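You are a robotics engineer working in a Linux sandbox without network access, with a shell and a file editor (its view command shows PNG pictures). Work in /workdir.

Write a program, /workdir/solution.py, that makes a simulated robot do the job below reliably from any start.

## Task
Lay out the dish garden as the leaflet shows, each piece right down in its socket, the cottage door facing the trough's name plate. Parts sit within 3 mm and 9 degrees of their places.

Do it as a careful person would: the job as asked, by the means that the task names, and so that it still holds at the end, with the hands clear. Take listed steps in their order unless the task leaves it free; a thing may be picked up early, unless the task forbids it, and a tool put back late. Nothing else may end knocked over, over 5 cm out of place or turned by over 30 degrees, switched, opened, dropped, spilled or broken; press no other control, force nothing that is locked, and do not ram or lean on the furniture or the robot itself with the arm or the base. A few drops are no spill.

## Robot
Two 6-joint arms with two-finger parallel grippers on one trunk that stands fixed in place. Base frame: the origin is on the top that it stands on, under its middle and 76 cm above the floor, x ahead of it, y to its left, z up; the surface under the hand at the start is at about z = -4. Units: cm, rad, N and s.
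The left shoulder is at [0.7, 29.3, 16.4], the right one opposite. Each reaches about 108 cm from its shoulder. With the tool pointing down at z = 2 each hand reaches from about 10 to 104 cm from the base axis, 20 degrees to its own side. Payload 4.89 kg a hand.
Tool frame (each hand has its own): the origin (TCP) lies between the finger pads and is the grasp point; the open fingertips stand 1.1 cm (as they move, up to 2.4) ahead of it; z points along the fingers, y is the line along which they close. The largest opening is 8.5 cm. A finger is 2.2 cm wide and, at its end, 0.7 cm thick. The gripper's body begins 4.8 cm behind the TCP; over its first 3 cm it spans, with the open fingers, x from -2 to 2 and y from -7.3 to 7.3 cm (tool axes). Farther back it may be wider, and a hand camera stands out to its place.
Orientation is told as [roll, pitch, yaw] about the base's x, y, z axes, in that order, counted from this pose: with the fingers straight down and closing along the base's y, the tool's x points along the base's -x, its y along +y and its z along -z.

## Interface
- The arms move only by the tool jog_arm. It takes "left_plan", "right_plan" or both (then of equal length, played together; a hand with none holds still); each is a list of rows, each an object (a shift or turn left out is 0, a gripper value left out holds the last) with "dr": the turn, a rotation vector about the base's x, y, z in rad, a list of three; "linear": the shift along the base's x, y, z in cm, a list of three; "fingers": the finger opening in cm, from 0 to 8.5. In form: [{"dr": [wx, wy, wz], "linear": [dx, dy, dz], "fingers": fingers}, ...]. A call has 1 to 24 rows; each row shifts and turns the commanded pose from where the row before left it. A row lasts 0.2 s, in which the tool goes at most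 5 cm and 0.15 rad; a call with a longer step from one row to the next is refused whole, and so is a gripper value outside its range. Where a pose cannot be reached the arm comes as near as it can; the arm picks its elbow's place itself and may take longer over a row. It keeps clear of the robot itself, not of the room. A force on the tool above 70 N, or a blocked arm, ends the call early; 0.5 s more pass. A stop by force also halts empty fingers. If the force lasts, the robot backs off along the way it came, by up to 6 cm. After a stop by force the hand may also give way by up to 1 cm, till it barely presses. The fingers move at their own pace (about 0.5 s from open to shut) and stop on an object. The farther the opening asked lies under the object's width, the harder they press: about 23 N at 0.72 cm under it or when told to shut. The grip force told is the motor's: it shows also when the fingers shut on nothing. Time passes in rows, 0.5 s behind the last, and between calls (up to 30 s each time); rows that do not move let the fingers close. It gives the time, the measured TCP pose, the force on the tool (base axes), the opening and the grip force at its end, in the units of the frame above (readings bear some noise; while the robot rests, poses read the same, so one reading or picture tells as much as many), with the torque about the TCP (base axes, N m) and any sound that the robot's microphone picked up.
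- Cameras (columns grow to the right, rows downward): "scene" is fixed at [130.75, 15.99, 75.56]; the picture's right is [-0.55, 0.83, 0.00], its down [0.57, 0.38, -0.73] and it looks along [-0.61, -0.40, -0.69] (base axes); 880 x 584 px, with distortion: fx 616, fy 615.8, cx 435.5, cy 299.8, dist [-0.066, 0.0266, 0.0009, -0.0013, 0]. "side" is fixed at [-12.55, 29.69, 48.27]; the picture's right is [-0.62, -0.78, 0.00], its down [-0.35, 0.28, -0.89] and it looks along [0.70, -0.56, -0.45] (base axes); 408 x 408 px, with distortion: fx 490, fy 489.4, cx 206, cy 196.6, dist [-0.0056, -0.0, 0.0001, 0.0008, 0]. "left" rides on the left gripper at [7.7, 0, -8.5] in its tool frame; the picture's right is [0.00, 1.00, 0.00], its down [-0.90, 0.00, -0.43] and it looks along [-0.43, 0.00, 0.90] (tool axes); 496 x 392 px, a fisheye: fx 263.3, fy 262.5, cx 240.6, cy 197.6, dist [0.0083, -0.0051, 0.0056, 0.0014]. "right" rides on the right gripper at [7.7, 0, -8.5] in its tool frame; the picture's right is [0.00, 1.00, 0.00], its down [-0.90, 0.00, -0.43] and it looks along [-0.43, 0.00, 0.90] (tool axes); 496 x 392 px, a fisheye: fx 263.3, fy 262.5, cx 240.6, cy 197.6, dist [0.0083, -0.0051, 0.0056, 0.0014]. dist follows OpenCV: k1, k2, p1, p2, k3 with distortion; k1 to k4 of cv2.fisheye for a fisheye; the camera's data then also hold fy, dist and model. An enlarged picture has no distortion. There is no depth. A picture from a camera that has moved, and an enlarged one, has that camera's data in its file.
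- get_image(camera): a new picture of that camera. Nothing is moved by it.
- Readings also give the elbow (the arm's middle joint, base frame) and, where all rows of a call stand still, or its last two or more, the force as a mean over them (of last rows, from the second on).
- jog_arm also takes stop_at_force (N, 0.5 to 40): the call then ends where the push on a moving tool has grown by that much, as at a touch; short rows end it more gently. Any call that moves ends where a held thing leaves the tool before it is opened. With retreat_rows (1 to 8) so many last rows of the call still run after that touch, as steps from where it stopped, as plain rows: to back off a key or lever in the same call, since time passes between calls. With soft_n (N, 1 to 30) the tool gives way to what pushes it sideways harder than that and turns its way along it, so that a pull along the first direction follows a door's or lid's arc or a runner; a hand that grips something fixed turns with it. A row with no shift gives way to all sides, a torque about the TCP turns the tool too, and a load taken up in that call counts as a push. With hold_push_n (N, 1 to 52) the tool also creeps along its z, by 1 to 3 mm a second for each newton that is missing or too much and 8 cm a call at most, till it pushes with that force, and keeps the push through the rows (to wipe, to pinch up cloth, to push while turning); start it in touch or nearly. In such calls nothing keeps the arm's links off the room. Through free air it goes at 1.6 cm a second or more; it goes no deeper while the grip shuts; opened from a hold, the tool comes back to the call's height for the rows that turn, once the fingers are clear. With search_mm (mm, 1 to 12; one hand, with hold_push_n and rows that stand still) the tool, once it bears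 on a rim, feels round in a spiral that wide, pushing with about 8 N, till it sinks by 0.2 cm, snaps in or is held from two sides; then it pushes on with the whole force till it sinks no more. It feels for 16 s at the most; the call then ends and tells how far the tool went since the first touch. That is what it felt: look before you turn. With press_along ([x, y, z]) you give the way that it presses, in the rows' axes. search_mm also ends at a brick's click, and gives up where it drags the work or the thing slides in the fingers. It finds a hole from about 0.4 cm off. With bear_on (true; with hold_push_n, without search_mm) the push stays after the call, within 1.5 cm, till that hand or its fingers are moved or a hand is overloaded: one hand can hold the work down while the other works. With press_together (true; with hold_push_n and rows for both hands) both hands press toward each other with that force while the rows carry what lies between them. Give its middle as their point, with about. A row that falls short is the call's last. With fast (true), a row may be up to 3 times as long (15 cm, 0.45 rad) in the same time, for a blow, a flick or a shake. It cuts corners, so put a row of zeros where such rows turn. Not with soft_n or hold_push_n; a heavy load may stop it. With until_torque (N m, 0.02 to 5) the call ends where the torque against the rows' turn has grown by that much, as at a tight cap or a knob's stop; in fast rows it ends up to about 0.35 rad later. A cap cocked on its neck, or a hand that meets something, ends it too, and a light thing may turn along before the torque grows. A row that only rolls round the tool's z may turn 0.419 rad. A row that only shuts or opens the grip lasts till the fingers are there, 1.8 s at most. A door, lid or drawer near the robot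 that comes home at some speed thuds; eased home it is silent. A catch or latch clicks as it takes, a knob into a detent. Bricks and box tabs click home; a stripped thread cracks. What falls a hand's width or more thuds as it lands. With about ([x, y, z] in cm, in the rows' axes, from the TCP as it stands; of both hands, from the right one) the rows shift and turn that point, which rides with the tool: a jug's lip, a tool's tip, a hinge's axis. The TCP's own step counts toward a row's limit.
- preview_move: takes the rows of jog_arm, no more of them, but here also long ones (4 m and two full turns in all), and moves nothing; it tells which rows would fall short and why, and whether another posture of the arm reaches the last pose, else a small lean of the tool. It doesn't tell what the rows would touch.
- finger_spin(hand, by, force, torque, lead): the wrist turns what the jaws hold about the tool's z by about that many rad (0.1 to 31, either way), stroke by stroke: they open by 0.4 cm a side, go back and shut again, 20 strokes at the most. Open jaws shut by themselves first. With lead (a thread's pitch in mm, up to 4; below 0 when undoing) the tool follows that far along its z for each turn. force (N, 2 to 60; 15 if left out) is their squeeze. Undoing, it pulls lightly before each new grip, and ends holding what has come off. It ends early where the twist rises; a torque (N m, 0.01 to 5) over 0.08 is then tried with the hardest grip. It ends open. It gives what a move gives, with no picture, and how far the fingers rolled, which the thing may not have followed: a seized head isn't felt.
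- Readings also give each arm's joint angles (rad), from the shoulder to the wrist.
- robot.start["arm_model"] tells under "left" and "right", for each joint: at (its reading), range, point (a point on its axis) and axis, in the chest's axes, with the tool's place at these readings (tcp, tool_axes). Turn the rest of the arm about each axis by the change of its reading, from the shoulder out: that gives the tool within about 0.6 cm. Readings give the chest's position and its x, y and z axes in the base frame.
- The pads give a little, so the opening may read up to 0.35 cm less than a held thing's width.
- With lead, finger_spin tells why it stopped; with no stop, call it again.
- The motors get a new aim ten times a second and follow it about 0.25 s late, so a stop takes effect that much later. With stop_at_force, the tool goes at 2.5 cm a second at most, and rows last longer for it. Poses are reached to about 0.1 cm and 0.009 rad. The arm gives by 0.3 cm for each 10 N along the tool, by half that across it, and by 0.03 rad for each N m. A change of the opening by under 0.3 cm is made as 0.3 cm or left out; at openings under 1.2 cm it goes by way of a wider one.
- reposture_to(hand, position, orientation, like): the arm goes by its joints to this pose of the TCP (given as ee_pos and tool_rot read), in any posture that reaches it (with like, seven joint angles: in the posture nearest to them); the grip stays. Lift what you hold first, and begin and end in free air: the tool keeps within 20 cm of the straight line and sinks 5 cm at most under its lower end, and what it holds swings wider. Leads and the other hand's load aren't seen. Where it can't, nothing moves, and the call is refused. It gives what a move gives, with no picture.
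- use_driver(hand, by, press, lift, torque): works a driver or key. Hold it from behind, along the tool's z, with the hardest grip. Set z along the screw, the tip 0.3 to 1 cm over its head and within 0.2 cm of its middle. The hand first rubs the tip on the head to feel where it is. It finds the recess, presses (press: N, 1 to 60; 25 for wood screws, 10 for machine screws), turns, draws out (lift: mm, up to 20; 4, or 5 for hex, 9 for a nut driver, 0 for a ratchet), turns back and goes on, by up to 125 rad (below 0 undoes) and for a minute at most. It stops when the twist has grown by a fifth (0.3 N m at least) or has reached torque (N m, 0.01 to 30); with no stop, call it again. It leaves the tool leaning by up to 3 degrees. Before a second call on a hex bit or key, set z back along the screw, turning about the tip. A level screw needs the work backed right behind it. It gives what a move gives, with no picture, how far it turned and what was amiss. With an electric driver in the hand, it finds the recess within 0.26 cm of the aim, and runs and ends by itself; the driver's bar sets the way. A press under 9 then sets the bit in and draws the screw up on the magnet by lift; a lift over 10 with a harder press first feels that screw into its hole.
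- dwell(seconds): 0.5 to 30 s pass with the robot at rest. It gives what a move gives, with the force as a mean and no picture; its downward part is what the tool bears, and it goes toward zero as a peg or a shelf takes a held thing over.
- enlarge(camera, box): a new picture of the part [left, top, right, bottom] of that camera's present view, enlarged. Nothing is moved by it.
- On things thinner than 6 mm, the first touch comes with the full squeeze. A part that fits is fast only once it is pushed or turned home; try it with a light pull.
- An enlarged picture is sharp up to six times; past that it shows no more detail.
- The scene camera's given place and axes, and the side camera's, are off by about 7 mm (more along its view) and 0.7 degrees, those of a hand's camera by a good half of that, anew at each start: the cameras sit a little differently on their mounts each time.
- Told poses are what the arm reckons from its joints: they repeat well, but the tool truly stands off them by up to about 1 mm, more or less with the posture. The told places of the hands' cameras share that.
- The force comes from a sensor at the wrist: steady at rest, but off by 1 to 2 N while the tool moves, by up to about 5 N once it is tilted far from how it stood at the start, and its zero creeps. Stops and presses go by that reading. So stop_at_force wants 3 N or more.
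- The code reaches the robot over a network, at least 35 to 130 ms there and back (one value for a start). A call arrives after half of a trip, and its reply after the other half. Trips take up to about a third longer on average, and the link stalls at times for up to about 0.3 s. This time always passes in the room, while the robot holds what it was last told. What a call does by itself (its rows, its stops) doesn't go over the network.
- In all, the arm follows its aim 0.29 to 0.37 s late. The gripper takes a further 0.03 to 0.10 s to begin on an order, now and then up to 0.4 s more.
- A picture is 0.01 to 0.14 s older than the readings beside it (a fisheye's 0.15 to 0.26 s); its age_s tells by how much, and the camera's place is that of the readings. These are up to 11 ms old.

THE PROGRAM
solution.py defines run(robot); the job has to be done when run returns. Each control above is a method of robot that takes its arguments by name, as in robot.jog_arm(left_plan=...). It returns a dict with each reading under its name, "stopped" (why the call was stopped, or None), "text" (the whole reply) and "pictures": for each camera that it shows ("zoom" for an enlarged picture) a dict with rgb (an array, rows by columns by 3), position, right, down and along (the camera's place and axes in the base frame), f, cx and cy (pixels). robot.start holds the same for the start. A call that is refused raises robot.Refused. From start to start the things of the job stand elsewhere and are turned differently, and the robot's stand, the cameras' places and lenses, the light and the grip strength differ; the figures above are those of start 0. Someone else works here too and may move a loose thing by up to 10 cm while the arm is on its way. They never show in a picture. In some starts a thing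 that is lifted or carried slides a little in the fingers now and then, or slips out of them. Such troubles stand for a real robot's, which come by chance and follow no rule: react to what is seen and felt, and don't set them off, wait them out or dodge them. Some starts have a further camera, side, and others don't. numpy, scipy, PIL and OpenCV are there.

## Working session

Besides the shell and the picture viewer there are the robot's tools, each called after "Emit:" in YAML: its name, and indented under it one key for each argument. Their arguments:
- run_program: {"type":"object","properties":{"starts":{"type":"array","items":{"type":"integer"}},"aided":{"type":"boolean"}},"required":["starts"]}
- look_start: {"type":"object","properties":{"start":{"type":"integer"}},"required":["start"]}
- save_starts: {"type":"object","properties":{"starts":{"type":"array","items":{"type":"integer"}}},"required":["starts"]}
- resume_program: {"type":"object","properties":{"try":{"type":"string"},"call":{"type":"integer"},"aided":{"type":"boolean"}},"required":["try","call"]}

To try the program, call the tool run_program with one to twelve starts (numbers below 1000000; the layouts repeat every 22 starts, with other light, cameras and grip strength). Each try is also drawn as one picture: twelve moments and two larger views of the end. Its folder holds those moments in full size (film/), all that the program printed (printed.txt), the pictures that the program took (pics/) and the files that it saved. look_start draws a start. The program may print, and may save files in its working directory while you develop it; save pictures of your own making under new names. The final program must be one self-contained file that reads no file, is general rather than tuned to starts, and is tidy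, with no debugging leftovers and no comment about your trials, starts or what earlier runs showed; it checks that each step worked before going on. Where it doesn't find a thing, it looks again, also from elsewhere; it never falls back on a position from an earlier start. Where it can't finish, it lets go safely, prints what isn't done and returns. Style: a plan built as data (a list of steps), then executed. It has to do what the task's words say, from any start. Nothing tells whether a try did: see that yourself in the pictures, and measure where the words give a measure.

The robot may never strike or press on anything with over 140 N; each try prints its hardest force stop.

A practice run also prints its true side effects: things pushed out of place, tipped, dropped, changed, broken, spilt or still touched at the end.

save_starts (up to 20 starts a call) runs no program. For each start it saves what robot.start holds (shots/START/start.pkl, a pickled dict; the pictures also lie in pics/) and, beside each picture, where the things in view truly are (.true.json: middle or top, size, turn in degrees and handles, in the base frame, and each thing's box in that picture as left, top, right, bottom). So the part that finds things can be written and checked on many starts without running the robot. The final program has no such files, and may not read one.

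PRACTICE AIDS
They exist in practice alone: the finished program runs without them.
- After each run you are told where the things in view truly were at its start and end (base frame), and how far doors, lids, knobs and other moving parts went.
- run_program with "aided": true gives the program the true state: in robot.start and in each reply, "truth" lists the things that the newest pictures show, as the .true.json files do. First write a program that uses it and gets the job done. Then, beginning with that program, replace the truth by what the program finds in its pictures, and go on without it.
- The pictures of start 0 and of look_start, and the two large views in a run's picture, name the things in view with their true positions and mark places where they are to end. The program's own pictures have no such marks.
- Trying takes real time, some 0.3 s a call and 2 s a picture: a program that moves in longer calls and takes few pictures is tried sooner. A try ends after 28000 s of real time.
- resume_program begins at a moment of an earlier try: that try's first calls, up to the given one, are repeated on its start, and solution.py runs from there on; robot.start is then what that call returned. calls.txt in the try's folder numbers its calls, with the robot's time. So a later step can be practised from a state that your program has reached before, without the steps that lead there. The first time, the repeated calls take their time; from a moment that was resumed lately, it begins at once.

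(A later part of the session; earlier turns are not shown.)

Emit:
run_program:
  starts: [0,17]
  aided: true

```text
start 0: the program ran to its end; ended at 11 s after 22 calls; force stops 0; side effects: pressed on shelf with the arm or base; picture: runs/006_start0/film.png
truly, at the start (base frame, cm): cottage middle [48.5, -31.8, -0.7], turned -180.0 degrees; cottage roof middle [61.2, -14.4, -1.1], turned -57.0 degrees; cottage chimney middle [35.3, -23.7, -1.1], turned -9.0 degrees; plug fern middle [102.7, -40.3, -2.5], turned -37.0 degrees; garden toadstool middle [63.3, -4.7, -0.7], turned 103.0 degrees; picket fence middle [40.5, -24.5, -0.8], turned -180.0 degrees; wishing well middle [50.1, -0.9, -1.3], turned -122.0 degrees; plug nerve plant middle [105.8, -18.6, -0.3], turned 171.0 degrees; lantern post middle [53.8, -23.0, -0.6], turned -140.0 degrees; picket fence middle [40.5, -17.4, -0.8], turned 180.0 degrees; garden bridge middle [60.8, -28.3, -0.9], turned 23.0 degrees; lantern firebox middle [94.2, -37.9, -2.9], turned -175.0 degrees; garden toadstool middle [22.4, -23.9, -1.9], turned 147.0 degrees; plug echeveria middle [41.1, -38.5, -1.4], turned -36.0 degrees; lantern roof middle [23.5, -10.3, -2.9], turned 147.0 degrees; straw beehive middle [81.7, -7.0, -0.8], turned -170.0 degrees
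truly, at the end (base frame, cm): cottage middle [48.5, -31.8, -0.7], turned -180.0 degrees; cottage roof middle [61.2, -14.4, -1.1], turned -57.0 degrees; cottage chimney middle [35.3, -23.7, -1.1], turned -9.0 degrees; plug fern middle [102.7, -40.3, -2.5], turned -37.0 degrees; garden toadstool middle [63.3, -4.7, -0.7], turned 103.0 degrees; picket fence middle [40.5, -24.5, -0.8], turned -180.0 degrees; wishing well middle [50.1, -0.9, -1.3], turned -122.0 degrees; plug nerve plant middle [105.8, -18.6, -0.3], turned 171.0 degrees; lantern post middle [53.8, -23.0, -0.6], turned -140.0 degrees; picket fence middle [40.5, -17.4, -0.8], turned 180.0 degrees; garden bridge middle [60.8, -28.3, -0.9], turned 23.0 degrees; lantern firebox middle [94.2, -37.9, -2.9], turned -175.0 degrees; garden toadstool middle [22.4, -23.9, -1.9], turned 147.0 degrees; plug echeveria middle [41.1, -38.5, -1.4], turned -36.0 degrees; lantern roof middle [23.5, -10.3, -2.9], turned 147.0 degrees; straw beehive middle [81.7, -7.0, -0.8], turned -170.0 degrees
STOP stopped in row 6 (right hand): the arm was blocked (forearm on something outside); the commanded pose is now the measured one

start 17: the program ran to its end; ended at 14 s after 23 calls; force stops 0; side effects: none; picture: runs/006_start17/film.png
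truly, at the start (base frame, cm): cottage middle [43.5, -31.8, -0.7], turned -180.0 degrees; cottage roof middle [33.1, -37.1, -2.1], turned -116.0 degrees; cottage chimney middle [18.9, -15.8, -2.3], turned -123.0 degrees; plug fern middle [92.1, -4.8, 0.1], turned 169.0 degrees; garden toadstool middle [37.2, -13.5, -0.7], turned 128.0 degrees; picket fence middle [35.5, -24.5, -0.8], turned -180.0 degrees; wishing well middle [28.3, -41.7, -2.7], turned 7.0 degrees; plug nerve plant middle [93.2, -27.2, -0.3], turned -91.0 degrees; lantern post middle [36.1, -5.9, -0.6], turned 125.0 degrees; picket fence middle [35.5, -17.4, -0.8], turned -180.0 degrees; garden bridge middle [30.6, -20.4, -0.9], turned -1.0 degrees; lantern firebox middle [72.2, -6.1, -1.6], turned 147.0 degrees; garden toadstool middle [42.6, -4.8, -0.7], turned 120.0 degrees; plug echeveria middle [54.1, -22.0, -0.2], turned -121.0 degrees; lantern roof middle [22.6, -22.7, -2.1], turned 158.0 degrees; straw beehive middle [100.6, -16.7, -0.8], turned -63.0 degrees
truly, at the end (base frame, cm): cottage middle [43.5, -31.8, -0.7], turned -180.0 degrees; cottage roof middle [33.1, -37.1, -2.1], turned -116.0 degrees; cottage chimney middle [18.9, -15.8, -2.3], turned -123.0 degrees; plug fern middle [92.1, -4.8, 0.1], turned 169.0 degrees; garden toadstool middle [37.2, -13.5, -0.7], turned 128.0 degrees; picket fence middle [35.5, -24.5, -0.8], turned -180.0 degrees; wishing well middle [28.3, -41.7, -2.7], turned 7.0 degrees; plug nerve plant middle [93.2, -27.2, -0.3], turned -91.0 degrees; lantern post middle [36.1, -5.9, -0.6], turned 125.0 degrees; picket fence middle [35.5, -17.4, -0.8], turned -180.0 degrees; garden bridge middle [30.6, -20.4, -0.9], turned -1.0 degrees; lantern firebox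 middle [72.2, -6.1, -1.6], turned 147.0 degrees; garden toadstool middle [42.6, -4.8, -0.7], turned 120.0 degrees; plug echeveria middle [54.1, -22.0, -0.2], turned -121.0 degrees; lantern roof middle [22.6, -22.7, -2.1], turned 158.0 degrees; straw beehive middle [100.6, -16.7, -0.8], turned -63.0 degrees
STOP None
STOP stopped in row 2 (right hand): the arm was blocked (forearm on something outside); the commanded pose is now the measured one
```

```bash
cd /workdir; ls; ls runs; ls runs/006_start0 runs/006_start0/pics runs/006_start0/film; cat runs/006_start0/out.txt; cat runs/006_start0/calls.txt | cut -c1-300; cat runs/006_start17/out.txt
```

```text
dev
pics
runs
shots
solution.py
src
start0
v
003_start0
004_start0
005_start0
005_start5
005_start8
006_start0
006_start17
runs/006_start0:
calls.txt
film
film.png
out.txt
pics
printed.txt
solution.py

runs/006_start0/film:
00_0s.png
01_0s.png
02_5s.png
03_5s.png
04_5s.png
05_5s.png
06_11s.png
07_11s.png
08_11s.png
09_11s.png
10_11s.png
11_11s.png

runs/006_start0/pics:
000_left.json
000_left.png
000_right.json
000_right.png
000_scene.json
000_scene.png
000_side.json
000_side.png
002_zoom.json
002_zoom.png
003_zoom.json
003_zoom.png
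004_zoom.json
004_zoom.png
005_zoom.json
005_zoom.png
006_zoom.json
006_zoom.png
007_zoom.json
007_zoom.png
008_zoom.json
008_zoom.png
009_zoom.json
009_zoom.png
010_zoom.json
010_zoom.png
011_zoom.json
011_zoom.png
012_zoom.json
012_zoom.png
013_zoom.json
013_zoom.png
014_zoom.json
014_zoom.png
015_zoom.json
015_zoom.png
016_zoom.json
016_zoom.png
017_zoom.json
017_zoom.png
018_zoom.json
018_zoom.png
020_zoom.json
020_zoom.png
021_zoom.json
021_zoom.png
left 10 rows; q err [0.002 0.001 0.    0.005 0.003 0.001] pos err [ 0.03  0.   -0.08] t 2.7 4
STOP stopped in row 6 (right hand): the arm was blocked (forearm on something outside); the commanded pose is now the measured one ['the right forearm leant on something, up to 244 N']
1 2.7 s jog_arm
2 2.8 s enlarge
3 3.0 s enlarge
4 3.1 s enlarge
5 3.2 s enlarge
6 3.3 s enlarge
7 3.5 s enlarge
8 3.6 s enlarge
9 3.7 s enlarge
10 4.0 s enlarge
11 4.2 s enlarge
12 4.3 s enlarge
13 4.4 s enlarge
14 4.5 s enlarge
15 4.7 s enlarge
16 4.8 s enlarge
17 4.9 s enlarge
18 5.1 s enlarge
19 5.2 s enlarge
20 5.3 s enlarge
21 8.5 s jog_arm
22 10.7 s jog_arm
left 10 rows; q err [ 0.002  0.001 -0.001  0.001  0.     0.005] pos err [ 0.   -0.1  -0.02] t 2.8 4
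STOP None ['the right forearm leant on something, up to 46 N']
right 44 rows; q err [ 0.118  0.155 -0.165 -0.321 -0.096  0.124] pos err [-3.57  7.13 -4.27] t 12.7 47
STOP stopped in row 2 (right hand): the arm was blocked (forearm on something outside); the commanded pose is now the measured one ['the right forearm leant on something, up to 82 N']
```

```bash
cd /workdir; cat src/a_geometry.py src/b_arm.py src/c_space.py
```

```text
"""Lays out the dish garden as its leaflet shows, with two arms and their cameras.

Lengths are in cm and angles in rad. A pose is a 4 x 4 matrix in the base frame.
"""
from collections import namedtuple
from dataclasses import dataclass, field

import cv2
import numpy as np
from scipy.optimize import least_squares
from scipy.spatial import ConvexHull
from scipy.spatial.transform import Rotation

cv2.setNumThreads(1)

# ---------------------------------------------------------------- poses and solids

X, Y, Z = np.eye(3)
DEG = np.pi / 180


def unit(v):
    v = np.asarray(v, float)
    return v / np.maximum(np.linalg.norm(v, axis=-1, keepdims=True), 1e-12)


def spin(vector):
    """Rotation matrices of rotation vectors."""
    return Rotation.from_rotvec(vector).as_matrix()


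def turn_of(matrix):
    """Rotation vectors of rotation matrices."""
    return Rotation.from_matrix(matrix).as_rotvec()


def angle_between(a, b):
    return np.arccos(np.clip(np.sum(unit(a) * unit(b), axis=-1), -1, 1))


def swing(a, b):
    """The shortest rotation that takes direction a to direction b."""
    axis = np.cross(a, b)
    if np.linalg.norm(axis) < 1e-9:
        axis = np.cross(a, X if abs(a[0]) < 0.9 else Y)
    return spin(unit(axis) * angle_between(a, b))


def pose(at=(0, 0, 0), rotation=np.eye(3)):
    at, rotation = np.asarray(at, float), np.asarray(rotation, float)
    out = np.zeros(np.broadcast_shapes(at.shape[:-1], rotation.shape[:-2]) + (4, 4))
    out[..., :3, :3], out[..., :3, 3], out[..., 3, 3] = rotation, at, 1
    return out


def inv(frame):
    back = np.swapaxes(frame[..., :3, :3], -1, -2)
    return pose(-(back @ frame[..., :3, 3:])[..., 0], back)


def carry(frame, points):
    """Points of a frame (or of a stack of frames) in the frame's parent."""
    points = np.asarray(points, float)
    if points.ndim == 1:
        return frame[..., :3, :3] @ points + frame[..., :3, 3]
    return points @ np.swapaxes(frame[..., :3, :3], -1, -2) + frame[..., None, :3, 3]


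def shifted(frame, by):
    out = frame.copy()
    out[..., :3, 3] += by
    return out


def nudged(frame, twist):
    """The frame shifted by twist[:3] and turned about its origin by twist[3:], in parent axes."""
    return pose(frame[:3, 3] + twist[:3], spin(twist[3:]) @ frame[:3, :3])


def between(a, b, shares):
    """Poses on the straight way from a to b."""
    shares = np.asarray(shares, float)[:, None]
    turn = turn_of(b[:3, :3] @ a[:3, :3].T)
    return pose(a[:3, 3] + shares * (b[:3, 3] - a[:3, 3]), spin(shares * turn) @ a[:3, :3])


def apart(a, b):
    """Distance and angle between two poses."""
    return np.linalg.norm(a[:3, 3] - b[:3, 3]), np.linalg.norm(turn_of(a[:3, :3] @ b[:3, :3].T))


Solid = namedtuple("Solid", "frame half rounding")


def block(xs, ys, zs, frame=np.eye(4)):
    low, high = np.array([xs, ys, zs], float).T
    return Solid(frame @ pose((low + high) / 2), (high - low) / 2, 0.0)


def drum(radius, zs, at=(0, 0)):
    middle = pose([*at, (zs[0] + zs[1]) / 2])
    return Solid(middle, np.array([radius, radius, (zs[1] - zs[0]) / 2]), radius)


def placed(solids, frame):
    return [solid._replace(frame=frame @ solid.frame) for solid in solids]


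def distance_to(solids, points, within=6.0):
    """Signed distance from each point to the nearest solid, capped at `within`."""
    flat = points.reshape(-1, 3).astype(np.float32)
    best = np.full(len(flat), within, np.float32)
    for frame, half, rounding in solids:
        extent = np.abs(frame[:3, :3]) @ half + within
        near = np.flatnonzero(np.abs(flat[:, 2] - frame[2, 3]) < extent[2])
        for axis in (1, 0):
            near = near[np.abs(flat[near, axis] - frame[axis, 3]) < extent[axis]]
        if len(near):
            x, y, z = (np.abs((flat[near] - frame[:3, 3]) @ frame[:3, :3]) - half).T
            side = corner_distance(x + rounding, y + rounding) - rounding
            best[near] = np.minimum(best[near], corner_distance(side, z))
    return best.reshape(points.shape[:-1])


def corner_distance(a, b):
    return np.hypot(np.maximum(a, 0), np.maximum(b, 0)) + np.minimum(np.maximum(a, b), 0)
# ---------------------------------------------------------------- the arms and hands

SIDES = ("right", "left")
MIRROR = {"right": np.eye(4), "left": np.diag([1.0, -1, 1, 1])}
TOOL_DOWN = np.diag([-1.0, 1, -1])
SHOULDER = np.array([6.0, -42.0, 16.41])
UPPER_ARM, FOREARM, WRIST_OFFSET, WRIST_LINK, HAND_LENGTH = 42.5, 39.2, 13.4, 10.0, 24.2
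JOINT_LOW = np.array([-1.2, -1.0, 0.10, -1.05, 0.40, -3.02])
JOINT_HIGH = np.array([1.7, 1.80, 2.82, 4.60, 2.74, 3.02])
JOINT_WEIGHT = np.array([70.0, 70, 45, 25, 25, 9])
CAMERA_IN_TOOL = pose([7.686, 0, -8.472], spin(-0.4449 * Y) @ spin(np.pi / 2 * Z))
WIDEST = 8.5


def link_frames(q):
    """Frames of turret, upper arm, forearm, wrist and tool of the right arm at joints q (n x 6)."""
    pan, lift, elbow, pitch, lean, roll = np.atleast_2d(q).T[..., None]
    turret = pose(SHOULDER, spin(pan * Z))
    upper = turret @ pose(rotation=spin(lift * Y))
    fore = upper @ pose([0, 0, UPPER_ARM], spin(elbow * Y))
    wrist = fore @ pose([0, WRIST_OFFSET, FOREARM], spin(-pitch * Y))
    flange = wrist @ pose([WRIST_LINK, 0, 0], spin((np.pi / 2 - lean) * X) @ spin(-roll * Z))
    return turret, upper, fore, wrist, flange @ pose([0, 0, -HAND_LENGTH], TOOL_DOWN)


def tool_at(side, q):
    return MIRROR[side] @ link_frames(q)[-1] @ MIRROR[side]


def joints_for(side, tools):
    """Joints that put the tool at these poses with the elbow up, and which poses are in reach."""
    tools = MIRROR[side] @ np.reshape(tools, (-1, 4, 4)) @ MIRROR[side]
    axes = tools[:, :3, :3] @ TOOL_DOWN
    x, y, z = (tools[:, :3, 3] + HAND_LENGTH * axes[:, :, 2] - SHOULDER).T
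    out = np.sqrt(np.maximum(x * x + y * y - WRIST_OFFSET ** 2, 0))
    pan = np.arctan2(y, x) - np.arctan2(WRIST_OFFSET, out)
    axes = spin(-pan[:, None] * Z) @ axes
    lean = np.arccos(np.clip(-axes[:, 1, 2], -1, 1))
    slope = np.arctan2(axes[:, 0, 2], axes[:, 2, 2])
    roll = -np.arctan2(axes[:, 1, 0], axes[:, 1, 1])
    r, z = out - WRIST_LINK * np.cos(slope), z + WRIST_LINK * np.sin(slope)
    bend = (r * r + z * z - UPPER_ARM ** 2 - FOREARM ** 2) / (2 * UPPER_ARM * FOREARM)
    elbow = np.arccos(np.clip(bend, -1, 1))
    lift = np.arctan2(r, z) - np.arctan2(FOREARM * np.sin(elbow), UPPER_ARM + FOREARM * np.cos(elbow))
    q = np.stack([pan, lift, elbow, lift + elbow - slope, lean, roll], axis=1)
    return q, (out > 8) & np.all((q > JOINT_LOW) & (q < JOINT_HIGH), axis=1)


def chain(a, b, count):
    """Balls (x, y, z, radius) in a row."""
    return np.linspace(a, b, count)


LINK_BALLS = (
    chain([0, 0, -10, 7], [0, 0, 1.5, 6.5], 3),
    np.vstack([chain([0, 8, 0, 6.2], [0, 16, 0, 6.2], 3), chain([0, 13.8, 7, 5.8], [0, 13.8, 36, 5.6], 7),
               chain([0, 8, 42.5, 6.2], [0, 16, 42.5, 6.2], 3)]),
    np.vstack([chain([0, 0.7, 0, 5.9], [0, 0.7, 9, 5.7], 4), chain([0, 0.7, 13, 5.3], [0, 0.7, 35, 4.4], 7),
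               chain([0, -1.8, 39.2, 4.3], [0, 6, 39.2, 4.3], 3)]),
    np.vstack([chain([-2.8, 0, 0, 4.4], [6, 0, 0, 4.2], 4), [[0, -4, 0, 4.2]]]),
    chain([0, 0, -26.2, 4.4], [0, 0, -12.5, 4.1], 6),
)
BODY_BALLS = np.vstack([
    chain([0, -2.1, -7.4, 2.3], [0, 2.1, -7.4, 2.3], 3), [[0, 0, -6.3, 2.1]],
    [[x, y, -10.6, 1.5] for x, y in 2.5 * np.c_[np.cos(np.arange(8) * np.pi / 4), np.sin(np.arange(8) * np.pi / 4)]],
    [[-4.8, y, z, 1.35] for y in (-0.95, 0.95) for z in (-9.1, -11.3)],
    [[x, y, z, 1.0] for y in (-0.75, 0.75) for x, z in ((8.3, -8.9), (9.3, -10.3), (7.1, -9.5), (7.8, -11.1))],
    [[5.3, 0, -11.6, 1.2]],
])


def fingertip(opening):
    """How far the fingertips stand ahead of the TCP."""
    return np.sqrt(5.75 ** 2 - (opening / 2 - 0.57) ** 2) - 3.3


def finger_balls(opening):
    """Both fingers as balls: small ones along the edges of the pads, larger ones for the linkage."""
    face, tip = opening / 2, fingertip(opening)
    edge = [(x, tip - 0.1) for x in (-1.0, -0.5, 0, 0.5, 1.0)]
    edge += [(x, tip - back) for x in (-1.0, 1.0) for back in (0.7, 1.4, 2.2, 3.0, 3.7)]
    balls = [[x, face + y, z, 0.1] for x, z in edge for y in (0.1, 0.6)]
    balls += [[x, face + 1.0, tip - back, 0.4] for x in (-0.4, 0.4) for back in (1.0, 1.8, 2.6, 3.4)]
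    for x in (-0.85, 0.85):
        balls += chain([x, face + 0.75, tip - 4.5, 0.75], [1.4 * x, 1.4, -7.6, 0.8], 4).tolist()
        balls += chain([x, face + 2.55, tip - 5.1, 0.8], [x, 6.0, -6.9 - 0.2 * opening, 0.85], 4).tolist()
    balls = np.array(balls)
    return np.vstack([balls, balls * [1, -1, 1, 1]])


def hand_balls(opening):
    return np.vstack([finger_balls(opening), BODY_BALLS])


def coarse_hand_balls(opening):
    """A few balls that enclose the hand, for travel."""
    face, tip = opening / 2, fingertip(opening)
    finger = np.array([[0, face + 0.6, tip - 0.9, 1.5], [0, face + 0.6, tip - 2.8, 1.5],
                       [0, face + 1.7, tip - 4.9, 2.1], [0, 5.0, -7.3, 2.7]])
    body = [[0, 0, -7.8, 3.6], [-4.5, 0, -10.2, 3.0], [8.1, 0, -9.9, 2.4]]
    return np.vstack([finger, finger * [1, -1, 1, 1], body])


def arm_balls(side, q, extra=np.zeros((0, 4))):
    """Centres (n x balls x 3) and radii of an arm, followed by further balls that ride on the tool."""
    frames = link_frames(q)
    parts = [carry(MIRROR[side] @ frame, balls[:, :3]) for frame, balls in zip(frames, LINK_BALLS)]
    parts.append(carry(MIRROR[side] @ frames[-1] @ MIRROR[side], extra[:, :3]))
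    return np.concatenate(parts, axis=1), np.concatenate([balls[:, 3] for balls in LINK_BALLS + (extra,)])


LINK_START = np.cumsum([0] + [len(balls) for balls in LINK_BALLS])
MAST = [block((-2, 2), (-2, 2), (0, 120)), block((-5, 6), (-5, 5), (0, 13))]


def ball_gaps(centres, radii, others, other_radii):
    """Smallest gap between two sets of balls, for each of n postures."""
    square = (np.sum(centres ** 2, -1)[..., None] + np.sum(others ** 2, -1)[..., None, :]
              - 2 * centres @ np.swapaxes(others, -1, -2))
    return (np.sqrt(np.maximum(square, 0)) - radii[:, None] - other_radii).min(axis=(-1, -2))
# ---------------------------------------------------------------- the room and ways through it

# The furniture is given in the trough's frame: its origin lies under the trough's middle at
# z = 0, and its y points to the name plate.
TABLE_Z, BOARD_Z, MOSS_Z = -4.0, -2.8, 0.2
TABLE_X, TABLE_Y = (-58.0, 32.5), (-37.4, 43.0)
BOARD_X, BOARD_Y = (-53.0, 26.8), (-15.9, 16.3)
FURNITURE = {
    "wall": block((-230, 170), (-70, -37.4), (-80, 200)),
    "low shelf": block((-48.4, 42), (-70, -15.9), (55.7, 150)),
    "high shelf": block((-230, -48.4), (-70, -15.9), (66.8, 150)),
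    "bracket": block((-1.3, 1.3), (-4, 19.3), (0, 12), pose([-84.7, -35.1, 51.8], spin(0.641 * X))),
    "bracket strap": block((-86, -83.4), (-70, -17.7), (64.5, 70)),
    "robot's table": block((-140, -60.3), (-35, 120), (-80, 0)),
    "counter": block((34, 100), (-40, 30), (-80, 12)),
    "counter top": block((32, 100), (-40, 30), (5, 16)),
    "leaflet": block((-33, 10), (0, 30.5), (-8, 0), pose([0, -16.0, -4], spin(2.085 * X)) @ pose([0, 0, 8])),
    "leaflet stand": block((-33, 10), (-37, -24), (-4, 9)),
}
CLUTTER = block(TABLE_X, TABLE_Y, (-80, 3.2))
# The right elbow passes under the wall bracket only folded and swung toward the wall.
ELBOW_GATE = np.array([
    [-0.25, -0.60, 2.70, 2.75, 1.2, 0], [-0.52, -0.40, 2.79, 3.30, 1.0, 0], [-0.66, -0.29, 2.79, 3.75, 1.0, 0],
    [-0.69, -0.20, 2.79, 3.85, 1.0, 0], [-0.58, -0.11, 2.79, 3.85, 1.0, 0], [-0.30, 0.00, 2.70, 3.70, 1.0, 0],
    [0.10, 0.10, 2.35, 2.75, 1.3, 0],
])
LINK_MARGIN, HAND_MARGIN, ARM_MARGIN = 0.7, 0.8, 3.0


class Space:
    """Knows what stands where, and finds joint paths that keep clear of it."""

    def __init__(self, trough):
        self.trough = trough
        self.postures = {}
        self.riding = {side: coarse_hand_balls(WIDEST) for side in SIDES}
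        self.tall = []
        self.random = np.random.default_rng(0)

    def furniture(self):
        return placed(FURNITURE.values(), self.trough) + MAST

    def link_room(self, side, q, other=True):
        """Room to spare, beyond the margins, between an arm and the furniture, itself and the other arm."""
        centres, radii = arm_balls(side, q, BODY_BALLS[:4])
        return self._room(side, centres, radii, other, placed([block(TABLE_X, TABLE_Y, (-80, 0))], self.trough))

    def travel_room(self, side, q, other=True):
        """The same with the hand and its load, which have to stay above all that is on the table."""
        centres, radii = arm_balls(side, q, self.riding[side])
        return self._room(side, centres, radii, other, placed([CLUTTER], self.trough) + self.tall)

    def _room(self, side, centres, radii, other, solids):
        first, hand = LINK_START[1], LINK_START[4]
        gaps = distance_to(self.furniture() + solids, centres[:, first:], 10.0) - radii[first:]
        room = np.minimum(gaps[:, :hand - first].min(1) - LINK_MARGIN, gaps[:, hand - first:].min(1) - HAND_MARGIN)
        own = LINK_START[2] + 9
        room = np.minimum(room, ball_gaps(centres[:, hand + 2:], radii[hand + 2:], centres[:, :own], radii[:own]) - 1.5)
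        if other:
            mate = mate_of(side)
            others, other_radii = arm_balls(mate, self.postures[mate], self.riding[mate])
            room = np.minimum(room, ball_gaps(centres, radii, others, other_radii) - ARM_MARGIN)
        return room

    def is_open(self, side, a, b, allowance=()):
        """Whether the straight joint move from a to b is clear.

        `allowance` lists (posture, lack) pairs: postures that are short of room already, from which
        the arm may move off as long as that gets no worse.
        """
        q = np.linspace(a, b, 2 + int(joint_distance(a, b) / 1.5))
        for part in (q[::5], q):
            room = self.travel_room(side, part)
            need = np.zeros(len(part))
            for posture, lack in allowance:
                need = np.minimum(need, lack - 0.1 + 0.04 * joint_distance(part, posture))
            if np.any(room < need) or np.any(wrist_reach(part) < 7):
                return False
        return True

    def route(self, side, goal, effort=400):
        """Joint postures from the present one to the goal, joined by clear straight moves, or None."""
        start = self.postures[side]
        allowance = [(q, self.travel_room(side, q)[0]) for q in (start, goal)]
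        allowance = [(q, lack) for q, lack in allowance if lack < 0]

        def is_open(a, b):
            return self.is_open(side, a, b, allowance)

        if is_open(start, goal):
            return [start, goal]
        path = self._swing_out(start, goal, is_open) or self._search(start, goal, is_open, effort)
        return path and self._shorten(path, is_open)

    @staticmethod
    def _swing_out(start, goal, is_open):
        """Paths of the usual shapes: raise the hand, swing the turret out, then stretch or fold."""
        for rise in (0.0, 0.12):
            lifted = [q + rise * np.array([0, -0.3, -1, -1.3, 0, 0]) for q in (start, goal)]
            for pan in (start[0], goal[0], 0.55, 0.75, 0.95):
                swung = [np.r_[pan, q[1:]] for q in lifted]
                path = [start, lifted[0], *swung, lifted[1], goal]
                if all(in_limits(q) for q in path[1:-1]) and all(is_open(a, b) for a, b in zip(path, path[1:])):
                    return path
        return None

    def _search(self, start, goal, is_open, effort):
        """Grows a tree of clear moves from each end until the two meet."""
        trees = [[start], [goal]], [[-1], [-1]]
        for attempt in range(effort):
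            mine = attempt % 2
            aim = start + (goal - start) * self.random.uniform() + self.random.normal(size=6) * [.4, .25, .35, .5, .3, .3]
            aim = np.clip(aim, JOINT_LOW, JOINT_HIGH)
            for which in (mine, 1 - mine):
                nodes, parents = trees[0][which], trees[1][which]
                nearest = int(np.argmin(joint_distance(np.array(nodes), aim)))
                span = max(joint_distance(nodes[nearest], aim), 1e-6)
                reach = [share for share in (1.0, 12 / span, 4 / span) if share <= 1]
                tip = next((q for q in (nodes[nearest] + share * (aim - nodes[nearest]) for share in reach)
                            if is_open(nodes[nearest], q)), None)
                if tip is None:
                    break
                nodes.append(tip)
                parents.append(nearest)
                if which != mine and np.allclose(tip, aim):
                    halves = [self._branch(trees[0][k], trees[1][k]) for k in (0, 1)]
                    return halves[0][::-1] + halves[1][1:]
                aim = tip
        return None

    @staticmethod
    def _branch(nodes, parents):
        branch, index = [], len(nodes) - 1
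        while index >= 0:
            branch.append(nodes[index])
            index = parents[index]
        return branch

    @staticmethod
    def _shorten(path, is_open):
        short, index = [path[0]], 0
        while index < len(path) - 1:
            index = next(k for k in range(len(path) - 1, index, -1) if k == index + 1 or is_open(path[index], path[k]))
            short.append(path[index])
        return short


def mate_of(side):
    return SIDES[1 - SIDES.index(side)]


def joint_distance(a, b):
    """Roughly how far the arm's parts travel between two postures."""
    return np.linalg.norm((a - b) * JOINT_WEIGHT, axis=-1)


def in_limits(q):
    return bool(np.all((q > JOINT_LOW) & (q < JOINT_HIGH)))


def wrist_reach(q):
    """How far the wrist stands out from the turret; near zero the turret's angle is undefined."""
    lift, bend = q[..., 1], q[..., 1] + q[..., 2]
    return UPPER_ARM * np.sin(lift) + FOREARM * np.sin(bend) + WRIST_LINK * np.cos(bend - q[..., 3])


def tool_attitudes(yaws, tilts, headings):
    """Tool axes for every yaw, with the fingers leaning by every tilt toward every heading."""
    leans = [np.zeros(3)] + [tilt * np.array([np.sin(h), -np.cos(h), 0]) for tilt in tilts for h in headings]
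    return (spin(leans)[:, None] @ spin(np.outer(yaws, Z))[None] @ TOOL_DOWN).reshape(-1, 3, 3)


VIEW_ATTITUDES = tool_attitudes(np.arange(-165, 180, 30) * DEG, np.array([20, 40, 55]) * DEG, np.arange(0, 360, 45) * DEG)
VIEW_RAYS = unit([[np.tan(side), -np.tan(up), 1] for side in (-0.35, 0, 0.35) for up in (0.12, 0.42)])


def viewing_postures(space, side, target, direction, distance):
    """Clear postures in which the hand camera sees the target from about that direction, best first."""
    rays = carry(pose(rotation=CAMERA_IN_TOOL[:3, :3]), VIEW_RAYS)
    target_in_tool = CAMERA_IN_TOOL[:3, 3] + distance * rays
    axes = np.repeat(VIEW_ATTITUDES, len(rays), axis=0)
    offsets = np.tile(target_in_tool, (len(VIEW_ATTITUDES), 1))
    tools = pose(target - (axes @ offsets[..., None])[..., 0], axes)
    q, reachable = joints_for(side, tools)
    eyes = carry(tools, CAMERA_IN_TOOL[:3, 3])
    miss = angle_between(eyes - target, direction)
    cost = miss + joint_distance(q, space.postures[side]) / 250
    order = np.flatnonzero(reachable & (miss < 0.6))
    order = order[np.argsort(cost[order])]
    for first in range(0, len(order), 40):
        batch = order[first:first + 40]
        for index in batch[space.travel_room(side, q[batch]) > 0.4]:
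            sight = np.linspace(eyes[index], target, 16)[:-2]
            if distance_to(space.furniture(), sight).min() > 1.0:
                yield q[index]
```

```bash
cd /workdir; cat dev/lib.py dev/base.py dev/rig0.py dev/collect.py dev/mont.py
```

```text
import glob,os,sys
os.environ.setdefault('OPENBLAS_NUM_THREADS','1')
for _f in sorted(glob.glob('/workdir/src/[a-z]_*.py')): exec(compile(open(_f).read(),_f,'exec'))
import pickle,json,time
sys.path.insert(0,'/workdir/dev')
from mont import mont
np.set_printoptions(precision=2,suppress=True,linewidth=160)
def start(i): return pickle.load(open(f'/workdir/shots/{i}/start.pkl','rb'))
def truth(i):
    T={}
    for f in glob.glob(f'/workdir/shots/{i}/pics/000_*.true.json'):
        for th in json.load(open(f))['things']: T[(th['name'],tuple(th['centre']))]=th
    return list(T.values())
def stand(i):
    f=[t['centre'] for t in truth(i) if t['name']=='picket fence']; f=np.mean(f,0); return np.round(f[:2]-[40.5,-20.95])
import numpy as np, time, pickle, cv2
from scipy.spatial.transform import Rotation as Rot
R0=np.diag([-1.,1,-1])
def rv(v): return Rot.from_rotvec(v).as_matrix()
def toolR(yaw=0,tilt=0,tdir=None):
    """yaw in deg; tilt deg: fingers lean toward azimuth tdir (default: yaw)"""
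    if tdir is None: tdir=yaw
    a=np.radians(tdir); ax=np.array([np.sin(a),-np.cos(a),0])
    return rv(ax*np.radians(tilt))@rv([0,0,np.radians(yaw)])@R0
class B:
    def __init__(s,robot): s.r=robot; s.last=robot.start; s.log=[]
    def pose(s,h): return np.array(s.last[h+'_ee_pos']),Rot.from_euler('xyz',s.last[h+'_tool_rot']).as_matrix()@R0
    def go(s,h,p=None,R=None,fingers=None,step=4.5,**kw):
        p0,Ra=s.pose(h)
        d=np.zeros(3) if p is None else np.array(p,float)-p0
        w=np.zeros(3) if R is None else Rot.from_matrix(R@Ra.T).as_rotvec()
        n=int(max(1,np.ceil(np.linalg.norm(d)/step),np.ceil(np.linalg.norm(w)/0.14)))
        row={'linear':list(d/n),'dr':list(w/n)}
        if fingers is not None: row['fingers']=fingers
        while n>0:
            s.last=s.r.jog_arm(**{h+'_plan':[row]*min(n,24)},**kw); n-=24
            if s.last['stopped']: print('STOP',s.last['stopped']); break
        print(h,s.last[h+'_ee_pos'],s.last[h+'_tool_rot'],s.last[h+'_joint angles'],s.last[h+'_elbow'],s.last[h+'_force'],s.last[h+'_opening'])
        return s.last
    def pic(s,h):
        r=s.r.get_image(camera=h); p=r['pictures'][h]; s.log.append((h,None,{k:v for k,v in s.last.items() if k!='pictures'},p)); return p
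    def zoom(s,h,box):
        r=s.r.enlarge(camera=h,box=[int(b) for b in box]); p=r['pictures']['zoom']; s.log.append((h,box,{k:v for k,v in s.last.items() if k!='pictures'},p)); return p
    def save(s): pickle.dump(s.log,open('log.pkl','wb'))
def proj(c,P):
    P=np.asarray(P,float)-c['position']; X=np.stack([P@c['right'],P@c['down'],P@c['along']],-1)
    x,y=X[...,0]/X[...,2],X[...,1]/X[...,2]
    m=c.get('model')
    if m=='fisheye':
        r=np.hypot(X[...,0],X[...,1]); t=np.arctan2(r,X[...,2]); k=c['dist']; td=t*(1+k[0]*t**2+k[1]*t**4+k[2]*t**6+k[3]*t**8); x,y=X[...,0]/r*td,X[...,1]/r*td
    elif m=='radial':
        k=c['dist']; r2=x*x+y*y; g=1+k[0]*r2+k[1]*r2*r2
        x,y=x*g+2*k[2]*x*y+k[3]*(r2+2*x*x),y*g+k[2]*(r2+2*y*y)+2*k[3]*x*y
    return np.stack([c['f']*x+c['cx'],c.get('fy',c['f'])*y+c['cy']],-1)
def ray(c,uv):
    uv=np.asarray(uv,float).reshape(-1,1,2); K=np.array([[c['f'],0,c['cx']],[0,c.get('fy',c['f']),c['cy']],[0,0,1]])
    m=c.get('model')
    if m=='fisheye': n=cv2.fisheye.undistortPoints(uv,K,np.array(c['dist'],float))
    else: n=cv2.undistortPoints(uv,K,np.array(c.get('dist',[0,0,0,0,0]),float))
    n=n.reshape(-1,2); d=n[:,:1]*np.array(c['right'])+n[:,1:]*np.array(c['down'])+np.array(c['along'])
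    return d/np.linalg.norm(d,axis=1,keepdims=True)
def onz(c,uv,z):
    d=ray(c,uv); o=np.array(c['position']); return o+d*((z-o[2])/d[:,2:])
def tri(obs):
    A=np.zeros((3,3)); b=np.zeros(3)
    for c,uv in obs:
        d=ray(c,uv)[0]; M=np.eye(3)-np.outer(d,d); A+=M; b+=M@np.array(c['position'])
    P=np.linalg.solve(A,b); return P,[np.round(proj(c,P)-uv,1) for c,uv in obs]
def load(f):
    import json
    c=json.load(open(f+'.json')); c={k:(np.array(v) if isinstance(v,list) else v) for k,v in c.items()}; c['rgb']=cv2.imread(f+'.png')[...,::-1].copy(); return c
class Rig0:
    def __init__(s,robot,space):
        s.robot,s.space=robot,space; s.log=[]; s.out=open('out.txt','w'); s.take(robot.start); s.t0=time.time()
    def say(s,*a): print(*a,file=s.out,flush=True)
    def take(s,r):
        s.last=r
        for h in SIDES: s.space.postures[h]=np.delete(r[h+'_joint angles'],2)
        if r['stopped'] or any('leant' in k for k in r): s.say('STOP',r['stopped'],[k for k in r if 'leant' in k]); print('STOP',r['stopped'])
        return r
    def tool(s,h): return pose(s.last[h+'_ee_pos'],Rotation.from_euler('xyz',s.last[h+'_tool_rot']).as_matrix()@TOOL_DOWN)
    def follow(s,h,path,slow=1.0,fingers=None,settle=1):
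        rows=[]; at=s.tool(h)
        for a,b in zip(path,path[1:]):
            n=max(2,int(joint_distance(a,b)/0.5)); q=np.linspace(a,b,n); T=tool_at(h,q)
            room=s.space.travel_room(h,q); pace=np.clip(0.4+room/4,0.4,1)*slow
            cost=np.maximum(np.linalg.norm(np.diff(T[:,:3,3],axis=0),axis=1)/4.6,np.linalg.norm(turn_of(T[1:,:3,:3]@np.swapaxes(T[:-1,:3,:3],1,2)),axis=1)/0.135)/pace[1:]
            cum=np.r_[0,np.cumsum(cost)]; m=int(np.ceil(cum[-1]))
            for t in tool_at(h,a+np.interp(np.linspace(0,cum[-1],m+1)[1:],cum,np.linspace(0,1,n))[:,None]*(b-a)):
                rows.append({'linear':(t[:3,3]-at[:3,3]).tolist(),'dr':turn_of(t[:3,:3]@at[:3,:3].T).tolist()}); at=t
            rows+=[{}]*settle
        if fingers is not None: rows[0]['fingers']=fingers
        for k in range(0,len(rows),24):
            r=s.take(s.robot.jog_arm(**{h+'_plan':[x or {'linear':[0,0,0]} for x in rows[k:k+24]]}))
            if r['stopped']: return False
        s.say(h,len(rows),'rows; q err',(s.space.postures[h]-path[-1]).round(3),'pos err',(s.tool(h)[:3,3]-at[:3,3]).round(2),'t',s.last['clock'],round(time.time()-s.t0))
        return True
    def goto(s,h,q,**k):
        p=s.space.route(h,q)
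        if p is None: s.say('no route',h,q); return False
        return s.follow(h,p,**k)
    def pic(s,h,box=None,tag=None):
        if box is None: r=s.robot.get_image(camera=h); p=r['pictures'][h]
        else: r=s.robot.enlarge(camera=h,box=[int(b) for b in box]); p=r['pictures']['zoom']
        s.log.append(dict(cam=h,box=box,tag=tag,pic=p,state={k:v for k,v in s.last.items() if k not in('pictures','text','truth')})); return p
    def save(s): pickle.dump(s.log,open('log.pkl','wb'))
def proj(c,P):
    P=np.asarray(P,float)-c['position']; V=np.stack([P@c['right'],P@c['down'],P@c['along']],-1)
    x,y=V[...,0]/V[...,2],V[...,1]/V[...,2]
    if c.get('model')=='fisheye':
        r=np.hypot(V[...,0],V[...,1]); t=np.arctan2(r,V[...,2]); x,y=V[...,0]/r*t,V[...,1]/r*t
    elif c.get('model')=='radial':
        k=c['dist']; r2=x*x+y*y; g=1+k[0]*r2+k[1]*r2*r2; x,y=x*g,y*g
    return np.stack([c['f']*x+c['cx'],c['f']*y+c['cy']],-1)
def direction(az,el): return np.array([np.cos(az*DEG)*np.cos(el*DEG),np.sin(az*DEG)*np.cos(el*DEG),np.sin(el*DEG)])
def run(robot):
    things=robot.start['truth']
    things=things['things'] if isinstance(things,dict) else things
    f=np.mean([t['centre'] for t in things if t['name']=='picket fence'],0)[:2]-[40.5,-20.95]
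    sp=Space(pose([*(f+[79.4,-18.9]),0])); g=Rig0(robot,sp); C=sp.trough[:3,3]
    sc=robot.start['pictures']['scene']
    park={'left':joints_for('left',pose([45,40,22],spin(-.5*Z)@TOOL_DOWN))[0][0],'right':joints_for('right',pose([100,-25,22],spin(-.8*Y)@TOOL_DOWN))[0][0]}
    g.goto('left',park['left'],fingers=5.0)
    for x in(-45,-17,12):
        uv=proj(sc,[C+[x+a,b,c] for a in(-18,18) for b in(-26,22) for c in(-4,3)])
        g.pic('scene',[*np.maximum(uv.min(0),0),*np.minimum(uv.max(0),[879,583])],('tile',x))
    for t in things:
        u,v=proj(sc,t['centre'])
        if 74<u<806 and 49<v<535: g.pic('scene',[u-73,v-48,u+73,v+48],t)
    lift=sp.postures['right'][1]
    if lift<-0.08:
        for k in sorted(range(len(ELBOW_GATE)),key=lambda k:abs(ELBOW_GATE[k,1]-lift)):
            p=sp.route('right',ELBOW_GATE[k],effort=30)
            if p: break
        if not g.follow('right',p+list(ELBOW_GATE[k+1:]),slow=0.8,fingers=5.0): return
    def view(h,P,d,dist,half,tag):
        for n,q in enumerate(viewing_postures(sp,h,np.array(P,float),d,dist)):
            p=sp.route(h,q,effort=100)
            if p:
                if not g.follow(h,p,settle=2): raise RuntimeError('stop')
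                c=robot.start['pictures'][h].copy(); T=g.tool(h)@CAMERA_IN_TOOL
                c.update(position=T[:3,3],right=T[:3,0],down=T[:3,1],along=T[:3,2])
                u,v=proj(c,P); g.pic(h,[max(u-half,0),max(v-half,0),min(u+half,495),min(v+half,391)],tag); return True
            if n>2: break
        g.say('no view',h,P); return False
    try:
        for az,el in((180,80),(90,55),(0,70),(150,45)): view('right',C,direction(az,el),32,125,'trough')
        for t in things:
            if t['centre'][0]>f[0]+80:
                for az,el in((180,65),(110,35)): view('right',t['centre'],direction(az,el),21,48,t)
        g.goto('right',park['right'])
        for az,el in((150,80),(90,50),(180,50),(30,60)): view('left',C,direction(az,el),32,125,'trough')
        for az,el in((90,75),(60,28)):
            for t in sorted(things,key=lambda t:t['centre'][0]*(1 if el<50 else -1)):
                if t['centre'][0]<=f[0]+80: view('left',t['centre'],direction(az,el),21,48,t)
    except RuntimeError: pass
    g.save()
import sys,cv2,numpy as np,os
def mont(ims,out,cols=3,labels=None):
    h=max(i.shape[0] for i in ims); w=max(i.shape[1] for i in ims)
    rows=-(-len(ims)//cols); M=np.zeros((rows*h,cols*w,3),np.uint8)
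    for k,i in enumerate(ims):
        i=i.copy()
        if labels: cv2.putText(i,str(labels[k]),(5,18),0,0.55,(0,255,255),2)
        M[k//cols*h:k//cols*h+i.shape[0],k%cols*w:k%cols*w+i.shape[1]]=i
    cv2.imwrite(out,M)
if __name__=='__main__':
    fs=sys.argv[3:]; mont([cv2.imread(f) for f in fs],sys.argv[1],int(sys.argv[2]),[os.path.basename(f)[:-4] for f in fs])
```

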